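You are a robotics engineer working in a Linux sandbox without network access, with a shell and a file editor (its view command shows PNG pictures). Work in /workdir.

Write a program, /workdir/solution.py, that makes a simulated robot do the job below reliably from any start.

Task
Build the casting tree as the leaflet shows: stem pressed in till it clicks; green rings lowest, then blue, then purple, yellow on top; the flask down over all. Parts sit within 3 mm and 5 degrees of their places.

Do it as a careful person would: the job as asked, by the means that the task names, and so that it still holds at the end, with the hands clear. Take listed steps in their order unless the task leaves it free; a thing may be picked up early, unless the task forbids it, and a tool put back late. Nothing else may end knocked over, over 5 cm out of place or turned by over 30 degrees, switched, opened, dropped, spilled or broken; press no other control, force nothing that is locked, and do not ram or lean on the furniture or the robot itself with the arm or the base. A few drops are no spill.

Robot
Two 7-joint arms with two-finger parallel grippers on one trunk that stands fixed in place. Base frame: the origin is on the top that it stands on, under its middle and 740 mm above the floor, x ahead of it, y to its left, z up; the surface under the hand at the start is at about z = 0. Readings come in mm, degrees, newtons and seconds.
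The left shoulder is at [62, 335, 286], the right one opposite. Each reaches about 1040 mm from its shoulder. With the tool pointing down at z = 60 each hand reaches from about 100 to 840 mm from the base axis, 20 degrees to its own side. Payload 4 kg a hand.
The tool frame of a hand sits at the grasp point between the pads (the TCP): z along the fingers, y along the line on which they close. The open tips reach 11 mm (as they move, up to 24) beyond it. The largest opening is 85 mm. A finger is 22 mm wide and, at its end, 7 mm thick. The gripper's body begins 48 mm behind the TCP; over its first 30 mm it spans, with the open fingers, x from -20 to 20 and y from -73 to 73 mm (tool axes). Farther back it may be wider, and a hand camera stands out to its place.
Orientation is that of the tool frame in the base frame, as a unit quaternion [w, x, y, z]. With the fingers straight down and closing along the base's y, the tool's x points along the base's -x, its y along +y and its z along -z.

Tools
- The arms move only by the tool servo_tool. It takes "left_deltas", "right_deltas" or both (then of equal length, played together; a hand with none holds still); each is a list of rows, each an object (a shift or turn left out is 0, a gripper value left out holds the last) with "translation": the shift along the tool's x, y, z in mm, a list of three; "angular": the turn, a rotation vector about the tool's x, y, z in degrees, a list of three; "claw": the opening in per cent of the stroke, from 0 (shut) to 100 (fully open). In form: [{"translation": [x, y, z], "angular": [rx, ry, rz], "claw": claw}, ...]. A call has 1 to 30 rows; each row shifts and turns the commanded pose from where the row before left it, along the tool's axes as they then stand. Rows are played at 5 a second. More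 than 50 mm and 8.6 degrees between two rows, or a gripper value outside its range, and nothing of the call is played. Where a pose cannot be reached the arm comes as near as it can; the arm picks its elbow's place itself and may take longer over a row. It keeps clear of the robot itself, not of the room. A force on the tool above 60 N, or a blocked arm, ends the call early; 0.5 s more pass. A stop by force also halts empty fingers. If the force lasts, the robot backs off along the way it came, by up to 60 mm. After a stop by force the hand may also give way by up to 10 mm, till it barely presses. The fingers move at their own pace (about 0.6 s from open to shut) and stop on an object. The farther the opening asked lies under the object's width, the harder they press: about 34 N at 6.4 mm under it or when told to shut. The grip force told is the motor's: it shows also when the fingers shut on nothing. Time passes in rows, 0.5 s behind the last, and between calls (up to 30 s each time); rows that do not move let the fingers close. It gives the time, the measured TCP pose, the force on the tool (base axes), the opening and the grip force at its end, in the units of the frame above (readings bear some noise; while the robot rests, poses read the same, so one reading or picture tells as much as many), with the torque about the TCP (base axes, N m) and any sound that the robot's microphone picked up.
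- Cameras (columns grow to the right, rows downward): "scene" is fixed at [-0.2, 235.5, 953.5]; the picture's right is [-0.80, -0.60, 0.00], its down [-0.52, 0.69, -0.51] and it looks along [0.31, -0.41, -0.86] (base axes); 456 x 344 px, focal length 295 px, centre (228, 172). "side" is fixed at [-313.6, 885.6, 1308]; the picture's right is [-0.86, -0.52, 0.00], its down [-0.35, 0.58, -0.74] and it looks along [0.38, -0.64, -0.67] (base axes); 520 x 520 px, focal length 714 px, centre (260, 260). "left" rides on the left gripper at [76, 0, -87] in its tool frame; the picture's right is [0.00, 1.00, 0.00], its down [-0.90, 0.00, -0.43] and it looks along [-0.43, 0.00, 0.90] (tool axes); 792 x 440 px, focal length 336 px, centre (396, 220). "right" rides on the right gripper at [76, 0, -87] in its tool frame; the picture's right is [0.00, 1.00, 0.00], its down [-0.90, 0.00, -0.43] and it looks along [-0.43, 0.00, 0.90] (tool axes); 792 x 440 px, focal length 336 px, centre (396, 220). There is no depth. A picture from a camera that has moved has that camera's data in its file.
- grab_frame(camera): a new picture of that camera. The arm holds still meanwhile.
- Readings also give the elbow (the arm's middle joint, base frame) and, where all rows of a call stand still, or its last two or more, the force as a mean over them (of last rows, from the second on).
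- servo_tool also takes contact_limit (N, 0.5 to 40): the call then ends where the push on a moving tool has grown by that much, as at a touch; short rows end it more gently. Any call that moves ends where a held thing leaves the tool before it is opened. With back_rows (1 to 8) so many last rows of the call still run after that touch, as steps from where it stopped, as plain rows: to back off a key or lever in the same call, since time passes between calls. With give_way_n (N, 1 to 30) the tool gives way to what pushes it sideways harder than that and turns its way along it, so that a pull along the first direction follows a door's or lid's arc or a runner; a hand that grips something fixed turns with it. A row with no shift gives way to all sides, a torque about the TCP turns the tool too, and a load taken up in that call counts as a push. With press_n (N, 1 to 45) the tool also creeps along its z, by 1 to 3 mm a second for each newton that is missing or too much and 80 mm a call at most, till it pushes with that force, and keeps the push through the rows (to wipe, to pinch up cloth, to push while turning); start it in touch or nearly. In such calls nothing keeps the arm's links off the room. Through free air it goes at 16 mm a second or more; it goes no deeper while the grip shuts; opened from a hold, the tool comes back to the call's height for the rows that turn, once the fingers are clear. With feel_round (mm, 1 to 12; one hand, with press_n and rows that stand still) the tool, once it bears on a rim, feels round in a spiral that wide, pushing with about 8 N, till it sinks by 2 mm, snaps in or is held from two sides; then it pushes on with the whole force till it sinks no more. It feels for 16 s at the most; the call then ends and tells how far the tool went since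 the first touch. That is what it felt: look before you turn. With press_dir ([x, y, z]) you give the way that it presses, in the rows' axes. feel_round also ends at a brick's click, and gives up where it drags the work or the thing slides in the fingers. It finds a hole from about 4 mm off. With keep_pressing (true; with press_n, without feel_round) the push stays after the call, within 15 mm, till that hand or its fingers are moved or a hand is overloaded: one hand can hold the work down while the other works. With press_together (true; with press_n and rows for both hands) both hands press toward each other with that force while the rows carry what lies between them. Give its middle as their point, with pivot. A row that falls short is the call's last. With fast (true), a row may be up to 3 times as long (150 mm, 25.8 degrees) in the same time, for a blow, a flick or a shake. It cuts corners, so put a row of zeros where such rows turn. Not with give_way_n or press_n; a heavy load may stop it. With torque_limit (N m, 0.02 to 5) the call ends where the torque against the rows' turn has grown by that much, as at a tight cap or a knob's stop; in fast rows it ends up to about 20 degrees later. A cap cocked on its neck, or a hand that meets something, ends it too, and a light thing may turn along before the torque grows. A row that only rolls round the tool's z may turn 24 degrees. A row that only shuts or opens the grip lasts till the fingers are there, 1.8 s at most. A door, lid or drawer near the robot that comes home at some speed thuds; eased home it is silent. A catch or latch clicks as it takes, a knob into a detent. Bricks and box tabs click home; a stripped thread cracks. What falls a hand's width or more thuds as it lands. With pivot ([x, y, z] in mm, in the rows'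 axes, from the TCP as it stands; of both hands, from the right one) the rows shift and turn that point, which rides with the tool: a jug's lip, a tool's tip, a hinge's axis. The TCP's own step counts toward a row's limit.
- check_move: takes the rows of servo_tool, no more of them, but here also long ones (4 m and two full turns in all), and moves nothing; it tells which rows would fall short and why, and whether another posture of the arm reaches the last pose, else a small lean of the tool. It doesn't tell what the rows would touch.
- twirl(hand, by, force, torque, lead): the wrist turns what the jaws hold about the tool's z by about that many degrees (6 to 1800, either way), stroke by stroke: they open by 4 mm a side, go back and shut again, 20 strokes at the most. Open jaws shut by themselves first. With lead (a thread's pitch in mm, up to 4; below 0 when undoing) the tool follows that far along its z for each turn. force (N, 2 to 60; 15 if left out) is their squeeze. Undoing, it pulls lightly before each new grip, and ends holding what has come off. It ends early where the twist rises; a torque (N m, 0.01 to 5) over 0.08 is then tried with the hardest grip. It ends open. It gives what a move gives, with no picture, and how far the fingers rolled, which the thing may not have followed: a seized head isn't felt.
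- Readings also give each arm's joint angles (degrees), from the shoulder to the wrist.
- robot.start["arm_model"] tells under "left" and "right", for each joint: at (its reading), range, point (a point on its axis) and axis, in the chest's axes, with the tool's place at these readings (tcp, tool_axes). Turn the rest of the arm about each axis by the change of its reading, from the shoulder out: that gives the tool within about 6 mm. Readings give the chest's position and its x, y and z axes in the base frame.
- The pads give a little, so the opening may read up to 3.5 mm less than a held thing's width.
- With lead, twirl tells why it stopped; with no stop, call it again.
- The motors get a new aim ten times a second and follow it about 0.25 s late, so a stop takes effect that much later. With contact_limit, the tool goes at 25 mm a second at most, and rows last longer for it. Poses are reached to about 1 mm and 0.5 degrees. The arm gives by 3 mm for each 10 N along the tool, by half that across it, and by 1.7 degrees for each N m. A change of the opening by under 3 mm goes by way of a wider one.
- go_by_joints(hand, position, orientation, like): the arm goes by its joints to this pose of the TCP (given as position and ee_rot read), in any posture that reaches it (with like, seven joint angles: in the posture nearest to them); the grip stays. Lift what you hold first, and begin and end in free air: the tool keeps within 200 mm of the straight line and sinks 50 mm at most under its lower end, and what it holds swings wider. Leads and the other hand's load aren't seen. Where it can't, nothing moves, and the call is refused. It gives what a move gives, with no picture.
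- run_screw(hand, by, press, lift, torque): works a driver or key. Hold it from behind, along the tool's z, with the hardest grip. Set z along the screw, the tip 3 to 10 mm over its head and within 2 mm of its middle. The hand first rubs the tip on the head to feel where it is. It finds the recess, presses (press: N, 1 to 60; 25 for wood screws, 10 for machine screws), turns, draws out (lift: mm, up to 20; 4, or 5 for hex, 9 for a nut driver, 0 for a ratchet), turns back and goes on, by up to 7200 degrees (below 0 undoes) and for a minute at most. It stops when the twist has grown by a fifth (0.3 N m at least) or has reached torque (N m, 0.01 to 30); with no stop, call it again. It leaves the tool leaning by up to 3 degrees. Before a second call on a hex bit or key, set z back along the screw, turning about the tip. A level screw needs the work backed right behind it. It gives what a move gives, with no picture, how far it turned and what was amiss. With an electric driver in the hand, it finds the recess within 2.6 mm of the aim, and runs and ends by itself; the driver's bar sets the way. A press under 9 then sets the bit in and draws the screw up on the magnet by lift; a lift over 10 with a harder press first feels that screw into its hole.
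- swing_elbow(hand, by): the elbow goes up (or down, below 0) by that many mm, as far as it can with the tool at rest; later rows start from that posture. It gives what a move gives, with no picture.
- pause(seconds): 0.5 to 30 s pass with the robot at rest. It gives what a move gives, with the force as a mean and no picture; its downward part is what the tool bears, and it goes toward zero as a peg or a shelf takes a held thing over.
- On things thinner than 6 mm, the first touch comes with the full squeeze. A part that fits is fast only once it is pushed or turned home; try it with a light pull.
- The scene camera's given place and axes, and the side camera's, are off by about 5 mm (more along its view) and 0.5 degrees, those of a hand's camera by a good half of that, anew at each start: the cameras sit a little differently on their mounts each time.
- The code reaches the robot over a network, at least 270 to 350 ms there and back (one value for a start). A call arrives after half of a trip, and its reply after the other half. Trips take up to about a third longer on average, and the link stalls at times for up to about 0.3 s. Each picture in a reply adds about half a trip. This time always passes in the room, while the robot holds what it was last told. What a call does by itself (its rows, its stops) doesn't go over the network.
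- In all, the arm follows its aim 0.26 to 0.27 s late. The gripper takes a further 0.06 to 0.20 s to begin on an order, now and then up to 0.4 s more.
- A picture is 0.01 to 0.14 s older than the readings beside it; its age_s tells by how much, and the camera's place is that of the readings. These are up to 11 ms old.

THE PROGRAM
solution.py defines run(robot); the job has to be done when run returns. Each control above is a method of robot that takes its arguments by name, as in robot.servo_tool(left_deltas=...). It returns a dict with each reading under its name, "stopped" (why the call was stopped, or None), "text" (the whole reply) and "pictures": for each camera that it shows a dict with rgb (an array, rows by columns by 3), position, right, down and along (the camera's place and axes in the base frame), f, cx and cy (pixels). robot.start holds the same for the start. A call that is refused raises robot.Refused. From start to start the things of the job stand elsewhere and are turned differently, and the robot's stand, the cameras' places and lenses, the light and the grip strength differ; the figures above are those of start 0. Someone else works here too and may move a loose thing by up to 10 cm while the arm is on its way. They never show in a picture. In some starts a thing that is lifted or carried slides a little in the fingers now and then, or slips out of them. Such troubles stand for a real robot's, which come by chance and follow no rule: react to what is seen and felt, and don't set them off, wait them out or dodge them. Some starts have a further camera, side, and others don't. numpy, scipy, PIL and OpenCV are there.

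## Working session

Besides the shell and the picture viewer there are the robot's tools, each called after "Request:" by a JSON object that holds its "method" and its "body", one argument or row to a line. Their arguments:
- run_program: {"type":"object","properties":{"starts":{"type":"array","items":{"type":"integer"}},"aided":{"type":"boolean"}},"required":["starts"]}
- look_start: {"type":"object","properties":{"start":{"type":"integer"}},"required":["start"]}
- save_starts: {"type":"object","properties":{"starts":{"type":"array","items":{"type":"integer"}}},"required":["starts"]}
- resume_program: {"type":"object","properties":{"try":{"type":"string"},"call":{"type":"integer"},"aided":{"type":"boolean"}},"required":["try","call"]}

Start 0 reads:
time: 0.0
left_position: [459.8, 6.7, 366.9]
left_ee_rot: [0.0, 0.0, 1.0, 0.0]
left_force: [-0.1, -0.2, 0.2]
left_moment: [0.03, 0.01, 0.01]
left_finger_gap: 85.2
left_grip_force: 0.1
left_joint angles: [27.0, 30.4, -23.7, 57.1, 11.8, 94.6, 133.2]
left_elbow: [248.4, 239.0, 649.0]
right_position: [435.1, -613.7, 312.4]
right_ee_rot: [0.0, 0.0, 1.0, 0.0]
right_force: [-0.5, 0.1, 0.0]
right_moment: [-0.04, 0.0, -0.02]
right_finger_gap: 85.3
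right_grip_force: 0.0
right_joint angles: [-21.0, 23.1, 25.2, 78.0, -9.7, 81.1, -134.1]
right_elbow: [217.6, -397.3, 671.7]
chest position: [0.0, 0.0, 285.8]
chest axes: [[1.0, 0.0, 0.0], [0.0, 1.0, 0.0], [0.0, 0.0, 1.0]]
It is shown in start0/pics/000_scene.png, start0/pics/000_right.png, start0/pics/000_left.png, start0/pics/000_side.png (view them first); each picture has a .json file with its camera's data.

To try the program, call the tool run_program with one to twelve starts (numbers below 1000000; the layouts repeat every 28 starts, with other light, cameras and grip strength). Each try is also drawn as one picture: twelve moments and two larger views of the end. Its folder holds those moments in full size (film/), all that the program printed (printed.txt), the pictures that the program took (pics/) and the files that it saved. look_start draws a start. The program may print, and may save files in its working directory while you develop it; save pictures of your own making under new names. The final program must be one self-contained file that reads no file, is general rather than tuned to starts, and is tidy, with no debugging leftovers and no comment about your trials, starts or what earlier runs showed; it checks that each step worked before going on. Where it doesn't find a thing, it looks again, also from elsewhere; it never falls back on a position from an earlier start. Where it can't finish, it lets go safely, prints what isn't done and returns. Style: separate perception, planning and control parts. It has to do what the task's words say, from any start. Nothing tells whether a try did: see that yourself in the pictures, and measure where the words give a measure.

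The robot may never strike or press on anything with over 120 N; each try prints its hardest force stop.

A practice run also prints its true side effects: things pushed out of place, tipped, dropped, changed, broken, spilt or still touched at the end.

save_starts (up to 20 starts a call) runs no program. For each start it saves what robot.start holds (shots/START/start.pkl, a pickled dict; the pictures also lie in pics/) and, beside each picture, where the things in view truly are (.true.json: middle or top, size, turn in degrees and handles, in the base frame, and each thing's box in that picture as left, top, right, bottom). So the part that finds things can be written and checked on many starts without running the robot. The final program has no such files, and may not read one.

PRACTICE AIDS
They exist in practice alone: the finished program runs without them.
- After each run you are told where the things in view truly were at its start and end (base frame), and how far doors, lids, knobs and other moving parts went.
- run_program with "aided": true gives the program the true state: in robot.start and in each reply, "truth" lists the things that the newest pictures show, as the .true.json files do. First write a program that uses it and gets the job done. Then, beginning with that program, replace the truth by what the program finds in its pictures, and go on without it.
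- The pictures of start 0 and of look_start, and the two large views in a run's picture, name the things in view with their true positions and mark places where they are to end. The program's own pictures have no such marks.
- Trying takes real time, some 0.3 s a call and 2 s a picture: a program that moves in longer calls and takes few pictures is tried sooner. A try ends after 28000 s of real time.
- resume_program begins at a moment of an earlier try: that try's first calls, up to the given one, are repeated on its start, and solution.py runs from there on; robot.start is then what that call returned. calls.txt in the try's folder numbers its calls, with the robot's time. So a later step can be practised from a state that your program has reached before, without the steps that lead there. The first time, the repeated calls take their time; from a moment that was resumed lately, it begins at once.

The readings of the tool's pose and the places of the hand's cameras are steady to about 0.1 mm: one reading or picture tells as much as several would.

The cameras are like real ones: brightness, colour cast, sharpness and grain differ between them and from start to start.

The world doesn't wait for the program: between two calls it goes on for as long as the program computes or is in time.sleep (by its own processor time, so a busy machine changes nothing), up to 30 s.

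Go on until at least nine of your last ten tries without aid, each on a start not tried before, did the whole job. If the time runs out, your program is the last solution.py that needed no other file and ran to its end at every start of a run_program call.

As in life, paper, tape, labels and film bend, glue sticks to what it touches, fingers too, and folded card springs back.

```bash
cd /workdir; ls -laR . | head -50; cat start0/pics/*.json; nproc; free -g; python3 -V; pip list 2>/dev/null
```

```text
.:
total 16
drwxr-xr-x  4 agent agent 4096 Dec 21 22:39 .
drwxr-xr-x 22 root  root  4096 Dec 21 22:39 ..
drwxr-xr-x  2 agent agent 4096 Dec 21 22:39 pics
drwxr-xr-x  3 agent agent 4096 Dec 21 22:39 start0

./pics:
total 8
drwxr-xr-x 2 agent agent 4096 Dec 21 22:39 .
drwxr-xr-x 4 agent agent 4096 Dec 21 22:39 ..

./start0:
total 12
drwxr-xr-x 3 agent agent 4096 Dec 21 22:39 .
drwxr-xr-x 4 agent agent 4096 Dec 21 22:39 ..
drwxr-xr-x 2 agent agent 4096 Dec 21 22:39 pics

./start0/pics:
total 1488
drwxr-xr-x 2 agent agent   4096 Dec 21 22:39 .
drwxr-xr-x 3 agent agent   4096 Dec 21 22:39 ..
-rw-r--r-- 1 agent agent    190 Jan  1  1970 000_left.json
-rw-r--r-- 1 agent agent 434152 Jan  1  1970 000_left.png
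-rw-r--r-- 1 agent agent    193 Jan  1  1970 000_right.json
-rw-r--r-- 1 agent agent 424557 Jan  1  1970 000_right.png
-rw-r--r-- 1 agent agent    194 Jan  1  1970 000_scene.json
-rw-r--r-- 1 agent agent 231086 Jan  1  1970 000_scene.png
-rw-r--r-- 1 agent agent    197 Jan  1  1970 000_side.json
-rw-r--r-- 1 agent agent 404287 Jan  1  1970 000_side.png
{"position": [382.7, 8.2, 452.9], "right": [-0.0016, 1.0, 0.0006], "down": [0.9032, 0.0011, 0.4292], "along": [0.4292, 0.0012, -0.9032], "f": 335.6, "cx": 396.0, "cy": 220.0, "age_s": 0.118}{"position": [358.6, -613.5, 399.0], "right": [-0.0015, 1.0, 0.0005], "down": [0.9032, 0.0011, 0.4292], "along": [0.4292, 0.0011, -0.9032], "f": 335.6, "cx": 396.0, "cy": 220.0, "age_s": 0.124}{"position": [-0.2, 235.5, 953.5], "right": [-0.8003, -0.5996, 0.0], "down": [-0.5154, 0.6879, -0.5111], "along": [0.3064, -0.409, -0.8595], "f": 295.1, "cx": 228.0, "cy": 172.0, "age_s": 0.124}{"position": [-313.6, 885.6, 1308.0], "right": [-0.8569, -0.5155, 0.0], "down": [-0.3461, 0.5753, -0.7411], "along": [0.3821, -0.635, -0.6714], "f": 714.3, "cx": 260.0, "cy": 260.0, "age_s": 0.122}2
               total        used        free      shared  buff/cache   available
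Mem:               3           0           3           0           0           3
Swap:              0           0           0
Python 3.13.15
```

View /workdir/start0/pics/000_scene.png

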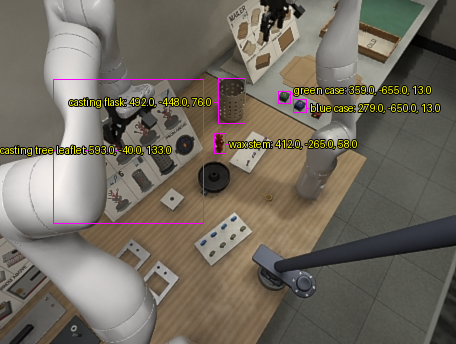

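View /workdir/start0/pics/000_right.png

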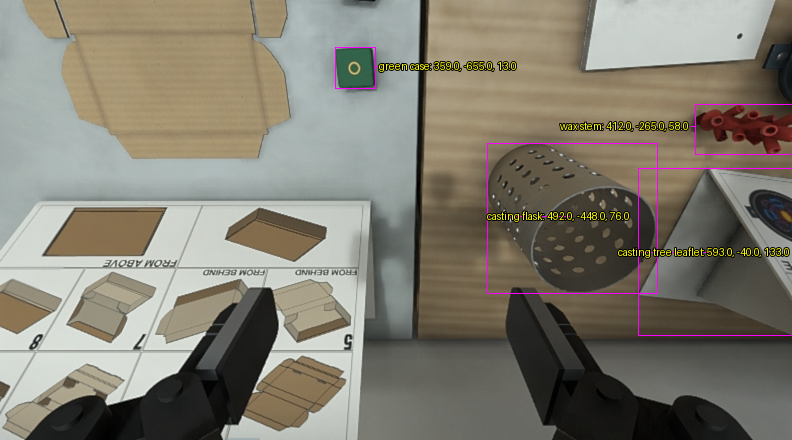

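View /workdir/start0/pics/000_left.png

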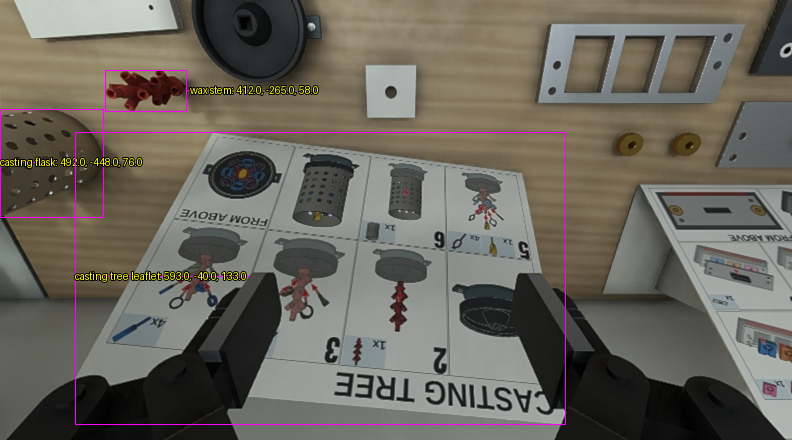

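View /workdir/start0/pics/000_side.png

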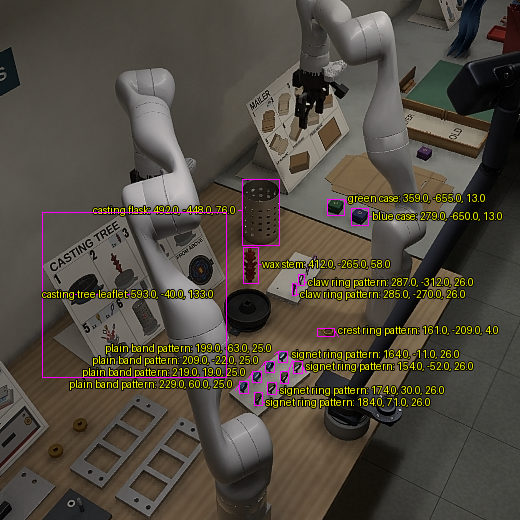

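Request:
{"method": "save_starts", "body": {
  "starts": [0,1,2,3,4,5,6,7,8,9,10,11,12,13]
}}

```text
shots/0: start.pkl, pics/000_scene.true.json, pics/000_right.true.json, pics/000_left.true.json, pics/000_side.true.json
shots/1: start.pkl, pics/000_scene.true.json, pics/000_right.true.json, pics/000_left.true.json, pics/000_side.true.json
shots/2: start.pkl, pics/000_scene.true.json, pics/000_right.true.json, pics/000_left.true.json, pics/000_side.true.json
shots/3: start.pkl, pics/000_scene.true.json, pics/000_right.true.json, pics/000_left.true.json, pics/000_side.true.json
shots/4: start.pkl, pics/000_scene.true.json, pics/000_right.true.json, pics/000_left.true.json, pics/000_side.true.json
shots/5: start.pkl, pics/000_scene.true.json, pics/000_right.true.json, pics/000_left.true.json, pics/000_side.true.json
shots/6: start.pkl, pics/000_scene.true.json, pics/000_right.true.json, pics/000_left.true.json, pics/000_side.true.json
shots/7: start.pkl, pics/000_scene.true.json, pics/000_right.true.json, pics/000_left.true.json, pics/000_side.true.json
shots/8: start.pkl, pics/000_scene.true.json, pics/000_right.true.json, pics/000_left.true.json, pics/000_side.true.json
shots/9: start.pkl, pics/000_scene.true.json, pics/000_right.true.json, pics/000_left.true.json, pics/000_side.true.json
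shots/10: start.pkl, pics/000_scene.true.json, pics/000_right.true.json, pics/000_left.true.json, pics/000_side.true.json
shots/11: start.pkl, pics/000_scene.true.json, pics/000_right.true.json, pics/000_left.true.json, pics/000_side.true.json
shots/12: start.pkl, pics/000_scene.true.json, pics/000_right.true.json, pics/000_left.true.json, pics/000_side.true.json
shots/13: start.pkl, pics/000_scene.true.json, pics/000_right.true.json, pics/000_left.true.json, pics/000_side.true.json
```

Request:
{"method": "look_start", "body": {
  "start": 1
}}

```text
time: 0.0
left_position: [447.5, 105.7, 275.2]
left_ee_rot: [0.0, -0.001, 1.0, 0.0]
left_force: [-0.1, -0.4, 0.7]
left_moment: [0.0, -0.02, -0.01]
left_finger_gap: 85.2
left_grip_force: 0.1
left_joint angles: [8.2, 24.0, -32.3, 86.1, 13.1, 73.7, 138.0]
left_elbow: [227.2, 313.1, 668.8]
right_position: [465.4, -281.0, 283.9]
right_ee_rot: [0.001, 0.0, 1.0, 0.0]
right_force: [0.5, 1.4, -1.3]
right_moment: [0.01, -0.03, -0.02]
right_finger_gap: 85.3
right_grip_force: 0.0
right_joint angles: [-40.9, 38.8, -83.9, 91.6, 38.8, 84.8, 134.6]
right_elbow: [248.3, -508.5, 619.2]
chest position: [-0.1, -0.0, 285.8]
chest axes: [[1.0, 0.0004, 0.0], [-0.0004, 1.0, 0.0], [0.0, 0.0, 1.0]]
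pictures: runs/002_start1/pics/000_scene.png, runs/002_start1/pics/000_right.png, runs/002_start1/pics/000_left.png, runs/002_start1/pics/000_side.png
```

Request:
{"method": "save_starts", "body": {
  "starts": [14,15,16,17,18,19,20,21,22,23,24,25,26,27]
}}

```text
shots/14: start.pkl, pics/000_scene.true.json, pics/000_right.true.json, pics/000_left.true.json, pics/000_side.true.json
shots/15: start.pkl, pics/000_scene.true.json, pics/000_right.true.json, pics/000_left.true.json, pics/000_side.true.json
shots/16: start.pkl, pics/000_scene.true.json, pics/000_right.true.json, pics/000_left.true.json, pics/000_side.true.json
shots/17: start.pkl, pics/000_scene.true.json, pics/000_right.true.json, pics/000_left.true.json, pics/000_side.true.json
shots/18: start.pkl, pics/000_scene.true.json, pics/000_right.true.json, pics/000_left.true.json, pics/000_side.true.json
shots/19: start.pkl, pics/000_scene.true.json, pics/000_right.true.json, pics/000_left.true.json, pics/000_side.true.json
shots/20: start.pkl, pics/000_scene.true.json, pics/000_right.true.json, pics/000_left.true.json, pics/000_side.true.json
shots/21: start.pkl, pics/000_scene.true.json, pics/000_right.true.json, pics/000_left.true.json, pics/000_side.true.json
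shots/22: start.pkl, pics/000_scene.true.json, pics/000_right.true.json, pics/000_left.true.json, pics/000_side.true.json
shots/23: start.pkl, pics/000_scene.true.json, pics/000_right.true.json, pics/000_left.true.json, pics/000_side.true.json
shots/24: start.pkl, pics/000_scene.true.json, pics/000_right.true.json, pics/000_left.true.json, pics/000_side.true.json
shots/25: start.pkl, pics/000_scene.true.json, pics/000_right.true.json, pics/000_left.true.json, pics/000_side.true.json
shots/26: start.pkl, pics/000_scene.true.json, pics/000_right.true.json, pics/000_left.true.json, pics/000_side.true.json
shots/27: start.pkl, pics/000_scene.true.json, pics/000_right.true.json, pics/000_left.true.json, pics/000_side.true.json
```

```bash
cd /workdir; ls -R shots/0; for f in shots/0/pics/*.true.json; do echo $f; cat $f; echo; done; python3 -c "
import pickle
s=pickle.load(open('shots/0/start.pkl','rb'))
for k,v in s.items():
    if k=='pictures':
        for c,p in v.items(): print(c,{kk:(vv if kk!='rgb' else vv.shape) for kk,vv in p.items()})
    else: print(k,':',v)
"
```

```text
shots/0:
pics
start.pkl

shots/0/pics:
000_left.json
000_left.png
000_left.true.json
000_right.json
000_right.png
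000_right.true.json
000_scene.json
000_scene.png
000_scene.true.json
000_side.json
000_side.png
000_side.true.json
shots/0/pics/000_left.true.json
{"time_s": 0.0, "things": [{"name": "signet ring pattern", "centre": [184.0, 71.0, 26.0], "size": [23.0, 11.0, 44.0], "yaw": -97.0, "tilt": 0, "foot_top_z": [4.0, 48.0]}, {"name": "signet ring pattern", "centre": [174.0, 30.0, 26.0], "size": [23.0, 11.0, 44.0], "yaw": -109.0, "tilt": 0, "foot_top_z": [4.0, 48.0]}, {"name": "signet ring pattern", "centre": [164.0, -11.0, 26.0], "size": [23.0, 11.0, 44.0], "yaw": -101.0, "tilt": 0, "foot_top_z": [4.0, 48.0]}, {"name": "signet ring pattern", "centre": [154.0, -52.0, 26.0], "size": [23.0, 11.0, 44.0], "yaw": -113.0, "tilt": 0, "foot_top_z": [4.0, 48.0]}, {"name": "plain band pattern", "centre": [229.0, 60.0, 25.0], "size": [23.0, 7.0, 42.0], "yaw": -97.0, "tilt": 0, "foot_top_z": [4.0, 46.0]}, {"name": "plain band pattern", "centre": [219.0, 19.0, 25.0], "size": [23.0, 7.0, 42.0], "yaw": -109.0, "tilt": 0, "foot_top_z": [4.0, 46.0]}, {"name": "plain band pattern", "centre": [209.0, -22.0, 25.0], "size": [23.0, 7.0, 42.0], "yaw": -101.0, "tilt": 0, "foot_top_z": [4.0, 46.0]}, {"name": "plain band pattern", "centre": [199.0, -63.0, 25.0], "size": [23.0, 7.0, 42.0], "yaw": -113.0, "tilt": 0, "foot_top_z": [4.0, 46.0]}, {"name": "claw ring pattern", "centre": [285.0, -270.0, 26.0], "size": [23.0, 7.0, 44.0], "yaw": -80.0, "tilt": 0, "foot_top_z": [4.0, 48.0]}, {"name": "claw ring pattern", "centre": [287.0, -312.0, 26.0], "size": [23.0, 7.0, 44.0], "yaw": -92.0, "tilt": 0, "foot_top_z": [4.0, 48.0]}, {"name": "crest ring pattern", "centre": [161.0, -209.0, 4.0], "size": [24.0, 14.0, 44.0], "yaw": -85.0, "tilt": 83, "foot_top_z": [-5.0, 14.0]}, {"name": "casting flask", "centre": [492.0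, -448.0, 76.0], "size": [102.0, 102.0, 152.0], "yaw": 159.0, "tilt": 0, "foot_top_z": [0.0, 152.0], "box": [0, 109, 103, 217]}, {"name": "wax stem", "centre": [412.0, -265.0, 58.0], "size": [38.0, 40.0, 116.0], "yaw": -146.0, "tilt": 0, "foot_top_z": [0.0, 116.0], "box": [105, 70, 186, 111]}, {"name": "green case", "centre": [359.0, -655.0, 13.0], "size": [37.0, 37.0, 26.0], "yaw": -87.0, "tilt": 0, "foot_top_z": [0.0, 27.0]}, {"name": "casting tree leaflet", "centre": [593.0, -40.0, 133.0], "size": [420.0, 193.0, 265.0], "yaw": -98.0, "tilt": 0, "foot_top_z": [0.0, 265.0], "box": [75, 132, 565, 424]}, {"name": "blue case", "centre": [279.0, -650.0, 13.0], "size": [37.0, 37.0, 26.0], "yaw": -94.0, "tilt": 0, "foot_top_z": [0.0, 27.0]}]}
shots/0/pics/000_right.true.json
{"time_s": 0.0, "things": [{"name": "signet ring pattern", "centre": [184.0, 71.0, 26.0], "size": [23.0, 11.0, 44.0], "yaw": -97.0, "tilt": 0, "foot_top_z": [4.0, 48.0]}, {"name": "signet ring pattern", "centre": [174.0, 30.0, 26.0], "size": [23.0, 11.0, 44.0], "yaw": -109.0, "tilt": 0, "foot_top_z": [4.0, 48.0]}, {"name": "signet ring pattern", "centre": [164.0, -11.0, 26.0], "size": [23.0, 11.0, 44.0], "yaw": -101.0, "tilt": 0, "foot_top_z": [4.0, 48.0]}, {"name": "signet ring pattern", "centre": [154.0, -52.0, 26.0], "size": [23.0, 11.0, 44.0], "yaw": -113.0, "tilt": 0, "foot_top_z": [4.0, 48.0]}, {"name": "plain band pattern", "centre": [229.0, 60.0, 25.0], "size": [23.0, 7.0, 42.0], "yaw": -97.0, "tilt": 0, "foot_top_z": [4.0, 46.0]}, {"name": "plain band pattern", "centre": [219.0, 19.0, 25.0], "size": [23.0, 7.0, 42.0], "yaw": -109.0, "tilt": 0, "foot_top_z": [4.0, 46.0]}, {"name": "plain band pattern", "centre": [209.0, -22.0, 25.0], "size": [23.0, 7.0, 42.0], "yaw": -101.0, "tilt": 0, "foot_top_z":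 [4.0, 46.0]}, {"name": "plain band pattern", "centre": [199.0, -63.0, 25.0], "size": [23.0, 7.0, 42.0], "yaw": -113.0, "tilt": 0, "foot_top_z": [4.0, 46.0]}, {"name": "claw ring pattern", "centre": [285.0, -270.0, 26.0], "size": [23.0, 7.0, 44.0], "yaw": -80.0, "tilt": 0, "foot_top_z": [4.0, 48.0]}, {"name": "claw ring pattern", "centre": [287.0, -312.0, 26.0], "size": [23.0, 7.0, 44.0], "yaw": -92.0, "tilt": 0, "foot_top_z": [4.0, 48.0]}, {"name": "crest ring pattern", "centre": [161.0, -209.0, 4.0], "size": [24.0, 14.0, 44.0], "yaw": -85.0, "tilt": 83, "foot_top_z": [-5.0, 14.0]}, {"name": "casting flask", "centre": [492.0, -448.0, 76.0], "size": [102.0, 102.0, 152.0], "yaw": 159.0, "tilt": 0, "foot_top_z": [0.0, 152.0], "box": [487, 143, 657, 293]}, {"name": "wax stem", "centre": [412.0, -265.0, 58.0], "size": [38.0, 40.0, 116.0], "yaw": -146.0, "tilt": 0, "foot_top_z": [0.0, 116.0], "box": [695, 104, 792, 154]}, {"name": "green case", "centre": [359.0, -655.0, 13.0], "size": [37.0, 37.0, 26.0], "yaw": -87.0, "tilt": 0, "foot_top_z": [0.0, 27.0], "box": [335, 47, 375, 88]}, {"name": "casting tree leaflet", "centre": [593.0, -40.0, 133.0], "size": [420.0, 193.0, 265.0], "yaw": -98.0, "tilt": 0, "foot_top_z": [0.0, 265.0], "box": [638, 168, 792, 335]}, {"name": "blue case", "centre": [279.0, -650.0, 13.0], "size": [37.0, 37.0, 26.0], "yaw": -94.0, "tilt": 0, "foot_top_z": [0.0, 27.0]}]}
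shots/0/pics/000_scene.true.json
{"time_s": 0.0, "things": [{"name": "signet ring pattern", "centre": [184.0, 71.0, 26.0], "size": [23.0, 11.0, 44.0], "yaw": -97.0, "tilt": 0, "foot_top_z": [4.0, 48.0]}, {"name": "signet ring pattern", "centre": [174.0, 30.0, 26.0], "size": [23.0, 11.0, 44.0], "yaw": -109.0, "tilt": 0, "foot_top_z": [4.0, 48.0]}, {"name": "signet ring pattern", "centre": [164.0, -11.0, 26.0], "size": [23.0, 11.0, 44.0], "yaw": -101.0, "tilt": 0, "foot_top_z": [4.0, 48.0]}, {"name": "signet ring pattern", "centre": [154.0, -52.0, 26.0], "size": [23.0, 11.0, 44.0], "yaw": -113.0, "tilt": 0, "foot_top_z": [4.0, 48.0]}, {"name": "plain band pattern", "centre": [229.0, 60.0, 25.0], "size": [23.0, 7.0, 42.0], "yaw": -97.0, "tilt": 0, "foot_top_z": [4.0, 46.0]}, {"name": "plain band pattern", "centre": [219.0, 19.0, 25.0], "size": [23.0, 7.0, 42.0], "yaw": -109.0, "tilt": 0, "foot_top_z": [4.0, 46.0]}, {"name": "plain band pattern", "centre": [209.0, -22.0, 25.0], "size": [23.0, 7.0, 42.0], "yaw": -101.0, "tilt": 0, "foot_top_z": [4.0, 46.0]}, {"name": "plain band pattern", "centre": [199.0, -63.0, 25.0], "size": [23.0, 7.0, 42.0], "yaw": -113.0, "tilt": 0, "foot_top_z": [4.0, 46.0]}, {"name": "claw ring pattern", "centre": [285.0, -270.0, 26.0], "size": [23.0, 7.0, 44.0], "yaw": -80.0, "tilt": 0, "foot_top_z": [4.0, 48.0]}, {"name": "claw ring pattern", "centre": [287.0, -312.0, 26.0], "size": [23.0, 7.0, 44.0], "yaw": -92.0, "tilt": 0, "foot_top_z": [4.0, 48.0]}, {"name": "crest ring pattern", "centre": [161.0, -209.0, 4.0], "size": [24.0, 14.0, 44.0], "yaw": -85.0, "tilt": 83, "foot_top_z": [-5.0, 14.0]}, {"name": "casting flask", "centre": [492.0, -448.0, 76.0], "size": [102.0, 102.0, 152.0], "yaw": 159.0, "tilt": 0, "foot_top_z": [0.0, 152.0], "box": [218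, 78, 245, 123]}, {"name": "wax stem", "centre": [412.0, -265.0, 58.0], "size": [38.0, 40.0, 116.0], "yaw": -146.0, "tilt": 0, "foot_top_z": [0.0, 116.0], "box": [214, 133, 225, 153]}, {"name": "green case", "centre": [359.0, -655.0, 13.0], "size": [37.0, 37.0, 26.0], "yaw": -87.0, "tilt": 0, "foot_top_z": [0.0, 27.0], "box": [278, 91, 290, 103]}, {"name": "casting tree leaflet", "centre": [593.0, -40.0, 133.0], "size": [420.0, 193.0, 265.0], "yaw": -98.0, "tilt": 0, "foot_top_z": [0.0, 265.0], "box": [53, 79, 203, 223]}, {"name": "blue case", "centre": [279.0, -650.0, 13.0], "size": [37.0, 37.0, 26.0], "yaw": -94.0, "tilt": 0, "foot_top_z": [0.0, 27.0], "box": [293, 99, 306, 112]}]}
shots/0/pics/000_side.true.json
{"time_s": 0.0, "things": [{"name": "signet ring pattern", "centre": [184.0, 71.0, 26.0], "size": [23.0, 11.0, 44.0], "yaw": -97.0, "tilt": 0, "foot_top_z": [4.0, 48.0], "box": [254, 392, 262, 405]}, {"name": "signet ring pattern", "centre": [174.0, 30.0, 26.0], "size": [23.0, 11.0, 44.0], "yaw": -109.0, "tilt": 0, "foot_top_z": [4.0, 48.0], "box": [267, 382, 276, 394]}, {"name": "signet ring pattern", "centre": [164.0, -11.0, 26.0], "size": [23.0, 11.0, 44.0], "yaw": -101.0, "tilt": 0, "foot_top_z": [4.0, 48.0], "box": [280, 371, 288, 383]}, {"name": "signet ring pattern", "centre": [154.0, -52.0, 26.0], "size": [23.0, 11.0, 44.0], "yaw": -113.0, "tilt": 0, "foot_top_z": [4.0, 48.0], "box": [293, 361, 302, 373]}, {"name": "plain band pattern", "centre": [229.0, 60.0, 25.0], "size": [23.0, 7.0, 42.0], "yaw": -97.0, "tilt": 0, "foot_top_z": [4.0, 46.0], "box": [239, 381, 248, 393]}, {"name": "plain band pattern", "centre": [219.0, 19.0, 25.0], "size": [23.0, 7.0, 42.0], "yaw": -109.0, "tilt": 0, "foot_top_z": [4.0, 46.0], "box": [252, 371, 261, 382]}, {"name":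 "plain band pattern", "centre": [209.0, -22.0, 25.0], "size": [23.0, 7.0, 42.0], "yaw": -101.0, "tilt": 0, "foot_top_z": [4.0, 46.0], "box": [265, 361, 274, 372]}, {"name": "plain band pattern", "centre": [199.0, -63.0, 25.0], "size": [23.0, 7.0, 42.0], "yaw": -113.0, "tilt": 0, "foot_top_z": [4.0, 46.0], "box": [278, 351, 287, 362]}, {"name": "claw ring pattern", "centre": [285.0, -270.0, 26.0], "size": [23.0, 7.0, 44.0], "yaw": -80.0, "tilt": 0, "foot_top_z": [4.0, 48.0], "box": [292, 283, 296, 295]}, {"name": "claw ring pattern", "centre": [287.0, -312.0, 26.0], "size": [23.0, 7.0, 44.0], "yaw": -92.0, "tilt": 0, "foot_top_z": [4.0, 48.0], "box": [298, 274, 304, 285]}, {"name": "crest ring pattern", "centre": [161.0, -209.0, 4.0], "size": [24.0, 14.0, 44.0], "yaw": -85.0, "tilt": 83, "foot_top_z": [-5.0, 14.0], "box": [317, 328, 334, 336]}, {"name": "casting flask", "centre": [492.0, -448.0, 76.0], "size": [102.0, 102.0, 152.0], "yaw": 159.0, "tilt": 0, "foot_top_z": [0.0, 152.0], "box": [242, 179, 279, 245]}, {"name": "wax stem", "centre": [412.0, -265.0, 58.0], "size": [38.0, 40.0, 116.0], "yaw": -146.0, "tilt": 0, "foot_top_z": [0.0, 116.0], "box": [243, 247, 258, 283]}, {"name": "green case", "centre": [359.0, -655.0, 13.0], "size": [37.0, 37.0, 26.0], "yaw": -87.0, "tilt": 0, "foot_top_z": [0.0, 27.0], "box": [327, 199, 344, 215]}, {"name": "casting tree leaflet", "centre": [593.0, -40.0, 133.0], "size": [420.0, 193.0, 265.0], "yaw": -98.0, "tilt": 0, "foot_top_z": [0.0, 265.0], "box": [42, 212, 226, 377]}, {"name": "blue case", "centre": [279.0, -650.0, 13.0], "size": [37.0, 37.0, 26.0], "yaw": -94.0, "tilt": 0, "foot_top_z": [0.0, 27.0], "box": [351, 208, 368, 225]}]}
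stopped : None
text : time: 0.0
left_position: [459.8, 6.7, 366.9]
left_ee_rot: [0.0, 0.0, 1.0, 0.0]
left_force: [-0.1, -0.2, 0.2]
left_moment: [0.03, 0.01, 0.01]
left_finger_gap: 85.2
left_grip_force: 0.1
left_joint angles: [27.0, 30.4, -23.7, 57.1, 11.8, 94.6, 133.2]
left_elbow: [248.4, 239.0, 649.0]
right_position: [435.1, -613.7, 312.4]
right_ee_rot: [0.0, 0.0, 1.0, 0.0]
right_force: [-0.5, 0.1, 0.0]
right_moment: [-0.04, 0.0, -0.02]
right_finger_gap: 85.3
right_grip_force: 0.0
right_joint angles: [-21.0, 23.1, 25.2, 78.0, -9.7, 81.1, -134.1]
right_elbow: [217.6, -397.3, 671.7]
chest position: [0.0, 0.0, 285.8]
chest axes: [[1.0, 0.0, 0.0], [0.0, 1.0, 0.0], [0.0, 0.0, 1.0]]
time : 0.0
left_position : [459.8, 6.7, 366.9]
left_ee_rot : [0.0, 0.0, 1.0, 0.0]
left_force : [-0.1, -0.2, 0.2]
left_moment : [0.03, 0.01, 0.01]
left_finger_gap : 85.2
left_grip_force : 0.1
left_joint angles : [27.0, 30.4, -23.7, 57.1, 11.8, 94.6, 133.2]
left_elbow : [248.4, 239.0, 649.0]
right_position : [435.1, -613.7, 312.4]
right_ee_rot : [0.0, 0.0, 1.0, 0.0]
right_force : [-0.5, 0.1, 0.0]
right_moment : [-0.04, 0.0, -0.02]
right_finger_gap : 85.3
right_grip_force : 0.0
right_joint angles : [-21.0, 23.1, 25.2, 78.0, -9.7, 81.1, -134.1]
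right_elbow : [217.6, -397.3, 671.7]
chest position : [0.0, 0.0, 285.8]
chest axes : [[1.0, 0.0, 0.0], [0.0, 1.0, 0.0], [0.0, 0.0, 1.0]]
scene {'position': array([-2.000e-01,  2.355e+02,  9.535e+02]), 'right': array([-0.8003, -0.5996,  0.    ]), 'down': array([-0.5154,  0.6879, -0.5111]), 'along': array([ 0.3064, -0.409 , -0.8595]), 'f': 295.1, 'cx': 228.0, 'cy': 172.0, 'age_s': 0.124, 'rgb': (344, 456, 3)}
right {'position': array([ 358.6, -613.5,  399. ]), 'right': array([-1.5e-03,  1.0e+00,  5.0e-04]), 'down': array([0.9032, 0.0011, 0.4292]), 'along': array([ 0.4292,  0.0011, -0.9032]), 'f': 335.6, 'cx': 396.0, 'cy': 220.0, 'age_s': 0.124, 'rgb': (440, 792, 3)}
left {'position': array([382.7,   8.2, 452.9]), 'right': array([-1.6e-03,  1.0e+00,  6.0e-04]), 'down': array([0.9032, 0.0011, 0.4292]), 'along': array([ 0.4292,  0.0012, -0.9032]), 'f': 335.6, 'cx': 396.0, 'cy': 220.0, 'age_s': 0.118, 'rgb': (440, 792, 3)}
side {'position': array([-313.6,  885.6, 1308. ]), 'right': array([-0.8569, -0.5155,  0.    ]), 'down': array([-0.3461,  0.5753, -0.7411]), 'along': array([ 0.3821, -0.635 , -0.6714]), 'f': 714.3, 'cx': 260.0, 'cy': 260.0, 'age_s': 0.122, 'rgb': (520, 520, 3)}
arm_model : {'left': {'at': [27.03, 30.36, -23.68, 57.13, 11.75, 94.57, 133.19], 'range': [[-175.0, 175.0], [-126.0, 126.0], [-175.0, 175.0], [2.0, 145.0], [-175.0, 175.0], [-117.0, 117.0], [-175.0, 175.0]], 'point': [[60.0, 330.0, -128.3], [62.4, 334.8, 0.0], [160.0, 292.2, 181.6], [250.1, 239.6, 364.4], [387.7, 84.0, 382.3], [459.9, 6.9, 390.7], [459.7, 6.8, 223.3]], 'axis': [[0.0, 0.0, -1.0], [0.4544, 0.8908, 0.0], [0.4502, -0.2297, 0.8629], [0.7249, 0.6583, -0.203], [0.6823, -0.7267, 0.0796], [0.729, 0.6845, 0.0001], [0.0, 0.0001, -1.0]], 'slides': [False, False, False, False, False, False, False],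 'tcp': [459.8, 6.8, 81.2], 'tool_axes': [[-1.0, -0.0001, 0.0], [-0.0001, 1.0, 0.0001], [0.0, 0.0001, -1.0]]}, 'right': {'at': [-21.0, 23.1, 25.15, 77.96, -9.71, 81.05, -134.12], 'range': [[-175.0, 175.0], [-126.0, 126.0], [-175.0, 175.0], [2.0, 145.0], [-175.0, 175.0], [-117.0, 117.0], [-175.0, 175.0]], 'point': [[60.0, -330.0, -128.3], [58.1, -335.0, 0.0], [132.8, -370.6, 193.6], [214.3, -395.6, 386.0], [362.0, -539.0, 352.5], [435.0, -614.0, 336.1], [435.1, -613.9, 168.6]], 'axis': [[0.0, 0.0, 1.0], [0.3584, 0.9336, 0.0], [-0.3662, 0.1406, -0.9198], [0.6894, 0.7049, -0.1667], [-0.6876, 0.7092, 0.1555], [0.718, 0.6961, 0.0], [0.0, 0.0001, 1.0]], 'slides': [False, False, False, False, False, False, False], 'tcp': [435.1, -613.9, 26.6], 'tool_axes': [[-1.0, 0.0, 0.0], [0.0, 1.0, -0.0001], [0.0, -0.0001, -1.0]]}}
```

```bash
cd /workdir; cat > tools_list.py <<'E'
import json,glob,sys
for s in range(28):
    t=json.load(open(f'shots/{s}/pics/000_scene.true.json'))['things']
    seen={}
    for f in glob.glob(f'shots/{s}/pics/*.true.json'):
        for x in json.load(open(f))['things']:
            seen[(x['name'],tuple(x['centre']))]=x
    print('---',s)
    for (n,c),x in seen.items():
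        if 'signet' in n or 'plain' in n:
            print('  ',n[:6],[int(v) for v in c],int(x['yaw']),x['tilt'],end=';')
    print()
    for (n,c),x in seen.items():
        if not('signet' in n or 'plain' in n):
            print('  ',n,[int(v) for v in c],[int(v) for v in x['size']],int(x['yaw']),x['tilt'], {k:v for k,v in x.items() if k not in('name','centre','size','yaw','tilt','foot_top_z','box')})
E
python3 tools_list.py | head -150
```

```text
--- 0
   signet [184, 71, 26] -97 0;   signet [174, 30, 26] -109 0;   signet [164, -11, 26] -101 0;   signet [154, -52, 26] -113 0;   plain  [229, 60, 25] -97 0;   plain  [219, 19, 25] -109 0;   plain  [209, -22, 25] -101 0;   plain  [199, -63, 25] -113 0;
   claw ring pattern [285, -270, 26] [23, 7, 44] -80 0 {}
   claw ring pattern [287, -312, 26] [23, 7, 44] -92 0 {}
   crest ring pattern [161, -209, 4] [24, 14, 44] -85 83 {}
   casting flask [492, -448, 76] [102, 102, 152] 159 0 {}
   wax stem [412, -265, 58] [38, 40, 116] -146 0 {}
   green case [359, -655, 13] [37, 37, 26] -87 0 {}
   casting tree leaflet [593, -40, 133] [420, 193, 265] -98 0 {}
   blue case [279, -650, 13] [37, 37, 26] -94 0 {}
--- 1
   signet [184, 117, 26] -91 0;   signet [179, 75, 26] -103 0;   signet [173, 34, 26] -95 0;   signet [168, -8, 26] -107 0;   plain  [230, 111, 25] -91 0;   plain  [224, 69, 25] -103 0;   plain  [219, 28, 25] -95 0;   plain  [213, -14, 25] -107 0;
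   claw ring pattern [315, -219, 26] [23, 7, 44] -106 0 {}
   claw ring pattern [298, -258, 26] [23, 7, 44] -118 0 {}
   claw ring pattern [282, -296, 26] [23, 7, 44] -110 0 {}
   claw ring pattern [265, -335, 26] [23, 7, 44] -122 0 {}
   crest ring pattern [371, -160, 4] [24, 14, 44] 95 83 {}
   casting flask [486, -365, 76] [102, 102, 152] 53 0 {}
   wax stem [169, -160, 58] [38, 40, 116] -176 0 {}
   stem rest [419, 100, 9] [60, 60, 18] -90 0 {}
--- 2
   signet [152, 87, 26] -54 0;   signet [172, 50, 26] -66 0;   signet [193, 14, 26] -58 0;   signet [214, -23, 26] -70 0;   plain  [192, 109, 25] -54 0;   plain  [213, 73, 25] -66 0;   plain  [233, 36, 25] -58 0;   plain  [254, 0, 25] -70 0;
   claw ring pattern [319, -293, 26] [23, 7, 44] -57 0 {}
   claw ring pattern [338, -330, 26] [23, 7, 44] -69 0 {}
   claw ring pattern [357, -368, 26] [23, 7, 44] -61 0 {}
   claw ring pattern [376, -405, 26] [23, 7, 44] -73 0 {}
   crest ring pattern [453, -189, 4] [24, 14, 44] 1 83 {}
   casting flask [329, -510, 76] [102, 102, 152] 92 0 {}
   wax stem [443, -113, 58] [38, 40, 116] -138 0 {}
   casting tree leaflet [604, -123, 133] [420, 193, 265] -90 0 {}
--- 3
   signet [231, 238, 26] -108 0;   signet [213, 200, 26] -120 0;   signet [195, 162, 26] -112 0;   signet [177, 124, 26] -124 0;   plain  [272, 218, 25] -108 0;   plain  [236, 142, 25] -112 0;
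   crest ring pattern [597, -273, 4] [24, 14, 44] -22 83 {}
   casting flask [415, -383, 76] [102, 102, 152] 22 0 {}
   wax stem [313, 27, 58] [38, 40, 116] -44 0 {}
   stem rest [419, 100, 9] [60, 60, 18] -90 0 {}
   thumb nut [484, 415, 8] [30, 30, 16] 90 0 {}
   casting tree leaflet [603, -12, 133] [420, 193, 265] -92 0 {}
   window frame [389, 395, 6] [222, 86, 12] -90 0 {}
   thumb nut [484, 490, 8] [30, 30, 16] 90 0 {}
   drilled block [225, 171, 8] [172, 90, 15] -115 0 {}
   window frame [269, 395, 6] [222, 86, 12] -90 0 {}
--- 4
   signet [269, 238, 26] -84 0;   signet [269, 196, 26] -96 0;   signet [269, 154, 26] -88 0;   signet [268, 112, 26] -100 0;   plain  [315, 238, 25] -84 0;   plain  [315, 196, 25] -96 0;   plain  [315, 154, 25] -88 0;   plain  [314, 112, 25] -100 0;
   claw ring pattern [257, -217, 26] [23, 7, 44] -114 0 {}
   claw ring pattern [236, -253, 26] [23, 7, 44] -126 0 {}
   claw ring pattern [214, -289, 26] [23, 7, 44] -118 0 {}
   claw ring pattern [193, -325, 26] [23, 7, 44] -130 0 {}
   crest ring pattern [221, -102, 4] [24, 14, 44] 70 83 {}
   casting flask [428, -238, 76] [102, 102, 152] 17 0 {}
   wax stem [453, -105, 58] [38, 40, 116] -156 0 {}
   casting tree leaflet [626, -57, 133] [420, 193, 265] -87 0 {}
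--- 5
   signet [241, 195, 26] -84 0;   signet [241, 153, 26] -96 0;   signet [240, 111, 26] -88 0;   signet [240, 69, 26] -100 0;   plain  [287, 195, 25] -84 0;   plain  [287, 153, 25] -96 0;   plain  [286, 111, 25] -88 0;   plain  [286, 69, 25] -100 0;
   claw ring pattern [339, -153, 26] [23, 7, 44] -74 0 {}
   claw ring pattern [346, -194, 26] [23, 7, 44] -86 0 {}
   claw ring pattern [352, -236, 26] [23, 7, 44] -78 0 {}
   claw ring pattern [359, -277, 26] [23, 7, 44] -90 0 {}
   crest ring pattern [269, -141, 4] [24, 14, 44] -97 83 {}
   casting flask [513, -360, 76] [102, 102, 152] 105 0 {}
   wax stem [417, 22, 58] [38, 40, 116] 155 0 {}
   drilled block [372, -212, 8] [172, 90, 15] -81 0 {}
--- 6
   signet [187, 189, 26] -64 0;   signet [200, 150, 26] -76 0;   signet [214, 110, 26] -68 0;   signet [227, 70, 26] -80 0;   plain  [230, 204, 25] -64 0;   plain  [244, 164, 25] -76 0;   plain  [257, 125, 25] -68 0;   plain  [271, 85, 25] -80 0;
   claw ring pattern [290, -213, 26] [23, 7, 44] -104 0 {}
   claw ring pattern [274, -252, 26] [23, 7, 44] -116 0 {}
   claw ring pattern [259, -292, 26] [23, 7, 44] -108 0 {}
   claw ring pattern [244, -331, 26] [23, 7, 44] -120 0 {}
   crest ring pattern [359, 37, 7] [24, 14, 44] -28 76 {}
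   casting flask [433, -306, 76] [102, 102, 152] -95 0 {}
   wax stem [507, 179, 58] [38, 40, 116] 84 0 {}
   casting tree leaflet [616, -74, 133] [420, 193, 265] -86 0 {}
--- 7
   signet [225, 191, 26] -83 0;   signet [234, 150, 26] -75 0;   signet [243, 109, 26] -87 0;   plain  [261, 242, 25] -71 0;   plain  [270, 201, 25] -83 0;   plain  [279, 160, 25] -75 0;   plain  [288, 119, 25] -87 0;
   claw ring pattern [215, -159, 26] [23, 7, 44] -77 0 {}
   claw ring pattern [219, -200, 26] [23, 7, 44] -89 0 {}
   claw ring pattern [224, -242, 26] [23, 7, 44] -81 0 {}
   claw ring pattern [229, -284, 26] [23, 7, 44] -93 0 {}
   crest ring pattern [42, -136, 4] [24, 14, 44] -105 83 {}
   casting flask [385, -258, 76] [102, 102, 152] 157 0 {}
   wax stem [387, -40, 58] [38, 40, 116] 176 0 {}
   casting tree leaflet [546, 133, 133] [420, 193, 265] -91 0 {}
   thumb nut [434, 465, 8] [30, 30, 16] 90 0 {}
--- 8
   signet [255, 243, 26] -84 0;   signet [254, 201, 26] -96 0;   signet [254, 159, 26] -88 0;   signet [253, 117, 26] -100 0;   plain  [301, 242, 25] -84 0;   plain  [300, 200, 25] -96 0;   plain  [300, 158, 25] -88 0;   plain  [299, 116, 25] -100 0;
   claw ring pattern [188, -192, 26] [23, 7, 44] -56 0 {}
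   claw ring pattern [206, -229, 26] [23, 7, 44] -68 0 {}
   claw ring pattern [225, -267, 26] [23, 7, 44] -60 0 {}
   claw ring pattern [244, -304, 26] [23, 7, 44] -72 0 {}
   crest ring pattern [235, -3, 4] [24, 14, 44] -99 83 {}
   casting flask [441, -127, 76] [102, 102, 152] 59 0 {}
   wax stem [154, 70, 58] [38, 40, 116] 26 0 {}
   casting tree leaflet [623, -50, 133] [420, 193, 265] -90 0 {}
--- 9
   signet [185, 197, 26] -74 0;   signet [191, 155, 26] -86 0;   signet [197, 114, 26] -78 0;   signet [203, 72, 26] -90 0;   plain  [230, 204, 25] -74 0;   plain  [236, 162, 25] -86 0;   plain  [243, 121, 25] -78 0;   plain  [249, 79, 25] -90 0;
   claw ring pattern [114, -99, 26] [23, 7, 44] -94 0 {}
   claw ring pattern [106, -140, 26] [23, 7, 44] -106 0 {}
   claw ring pattern [98, -182, 26] [23, 7, 44] -98 0 {}
   claw ring pattern [90, -223, 26] [23, 7, 44] -110 0 {}
   crest ring pattern [180, -19, 4] [24, 14, 44] -83 83 {}
   casting flask [389, -244, 76] [102, 102, 152] -152 0 {}
   wax stem [387, -96, 58] [38, 40, 116] 28 0 {}
   casting tree leaflet [573, -50, 133] [420, 193, 265] -90 0 {}
--- 10
   signet [249, 252, 26] -107 0;   signet [232, 213, 26] -119 0;   signet [214, 175, 26] -111 0;   signet [197, 137, 26] -123 0;   plain  [291, 233, 25] -107 0;   plain  [273, 194, 25] -119 0;   plain  [256, 156, 25] -111 0;   plain  [239, 118, 25] -123 0;
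   claw ring pattern [222, -187, 26] [23, 7, 44] -86 0 {}
   claw ring pattern [219, -229, 26] [23, 7, 44] -98 0 {}
   claw ring pattern [217, -271, 26] [23, 7, 44] -90 0 {}
   claw ring pattern [215, -313, 26] [23, 7, 44] -102 0 {}
   crest ring pattern [113, 13, 4] [24, 14, 44] 71 83 {}
   casting flask [390, -183, 76] [102, 102, 152] -103 0 {}
   wax stem [58, 91, 58] [38, 40, 116] -8 0 {}
   thumb nut [434, 465, 8] [30, 30, 16] 90 0 {}
--- 11
   signet [112, 119, 26] -64 0;   signet [126, 79, 26] -76 0;   signet [139, 39, 26] -68 0;   signet [153, -1, 26] -80 0;   plain  [156, 133, 25] -64 0;   plain  [169, 94, 25] -76 0;   plain  [183, 54, 25] -68 0;   plain  [196, 14, 25] -80 0;
   claw ring pattern [226, -199, 26] [23, 7, 44] -80 0 {}
   claw ring pattern [229, -241, 26] [23, 7, 44] -92 0 {}
   claw ring pattern [231, -283, 26] [23, 7, 44] -84 0 {}
   claw ring pattern [234, -325, 26] [23, 7, 44] -96 0 {}
   crest ring pattern [479, -53, 4] [24, 14, 44] -166 83 {}
   casting flask [410, -185, 76] [102, 102, 152] -13 0 {}
   wax stem [216, -76, 58] [38, 40, 116] 161 0 {}
   stem rest [419, 100, 9] [60, 60, 18] -90 0 {}
--- 12
   signet [243, 82, 26] -73 0;   signet [250, 41, 26] -85 0;   signet [257, -1, 26] -77 0;   signet [264, -42, 26] -89 0;   plain  [289, 90, 25] -73 0;   plain  [296, 48, 25] -85 0;   plain  [303, 7, 25] -77 0;   plain  [310, -34, 25] -89 0;
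   claw ring pattern [371, -300, 26] [23, 7, 44] -112 0 {}
   claw ring pattern [350, -336, 26] [23, 7, 44] -124 0 {}
   claw ring pattern [329, -373, 26] [23, 7, 44] -116 0 {}
   claw ring pattern [309, -409, 26] [23, 7, 44] -128 0 {}
   crest ring pattern [446, -202, 4] [24, 14, 44] 57 83 {}
   casting flask [551, -449, 76] [102, 102, 152] -11 0 {}
   wax stem [255, -110, 58] [38, 40, 116] -67 0 {}
   drilled block [360, -366, 8] [172, 90, 15] -119 0 {}
--- 13
   signet [276, 210, 26] -95 0;   signet [267, 169, 26] -107 0;   signet [259, 128, 26] -99 0;   signet [250, 87, 26] -111 0;   plain  [321, 201, 25] -95 0;   plain  [312, 160, 25] -107 0;   plain  [304, 119, 25] -99 0;   plain  [295, 78, 25] -111 0;
   claw ring pattern [136, -128, 26] [23, 7, 44] -74 0 {}
   claw ring pattern [142, -169, 26] [23, 7, 44] -86 0 {}
   claw ring pattern [149, -211, 26] [23, 7, 44] -78 0 {}
   claw ring pattern [155, -252, 26] [23, 7, 44] -90 0 {}
   crest ring pattern [434, -164, 4] [24, 14, 44] 59 83 {}
   casting flask [469, -351, 76] [102, 102, 152] 34 0 {}
   wax stem [248, -42, 58] [38, 40, 116] 147 0 {}
   casting tree leaflet [593, -15, 133] [420, 193, 265] -88 0 {}
--- 14
   signet [175, 209, 26] -52 0;   signet [197, 173, 26] -64 0;   signet [218, 137, 26] -56 0;   signet [240, 102, 26] -68 0;   plain  [214, 233, 25] -52 0;   plain  [236, 197, 25] -64 0;   plain  [258, 161, 25] -56 0;   plain  [280, 126, 25] -68 0;
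   claw ring pattern [274, -100, 26] [23, 7, 44] -84 0 {}
   claw ring pattern [273, -142, 26] [23, 7, 44] -96 0 {}
   claw ring pattern [273, -184, 26] [23, 7, 44] -88 0 {}
   claw ring pattern [272, -226, 26] [23, 7, 44] -100 0 {}
   crest ring pattern [169, -175, 4] [24, 14, 44] 131 83 {}Exception ignored on flushing sys.stdout:
BrokenPipeError: [Errno 32] Broken pipe
```

```bash
cd /workdir; mkdir -p v; python3 -c "
from PIL import Image
import numpy as np
for k,rng in enumerate([range(0,12),range(12,24)]):
    ims=[np.array(Image.open(f'shots/{s}/pics/000_scene.png').convert('RGB')) for s in rng]
    rows=[np.hstack(ims[i*4:i*4+4]) for i in range(3)]
    Image.fromarray(np.vstack(rows)).save(f'v/scenes{k}.png')
"
```

```text
(no output)
```

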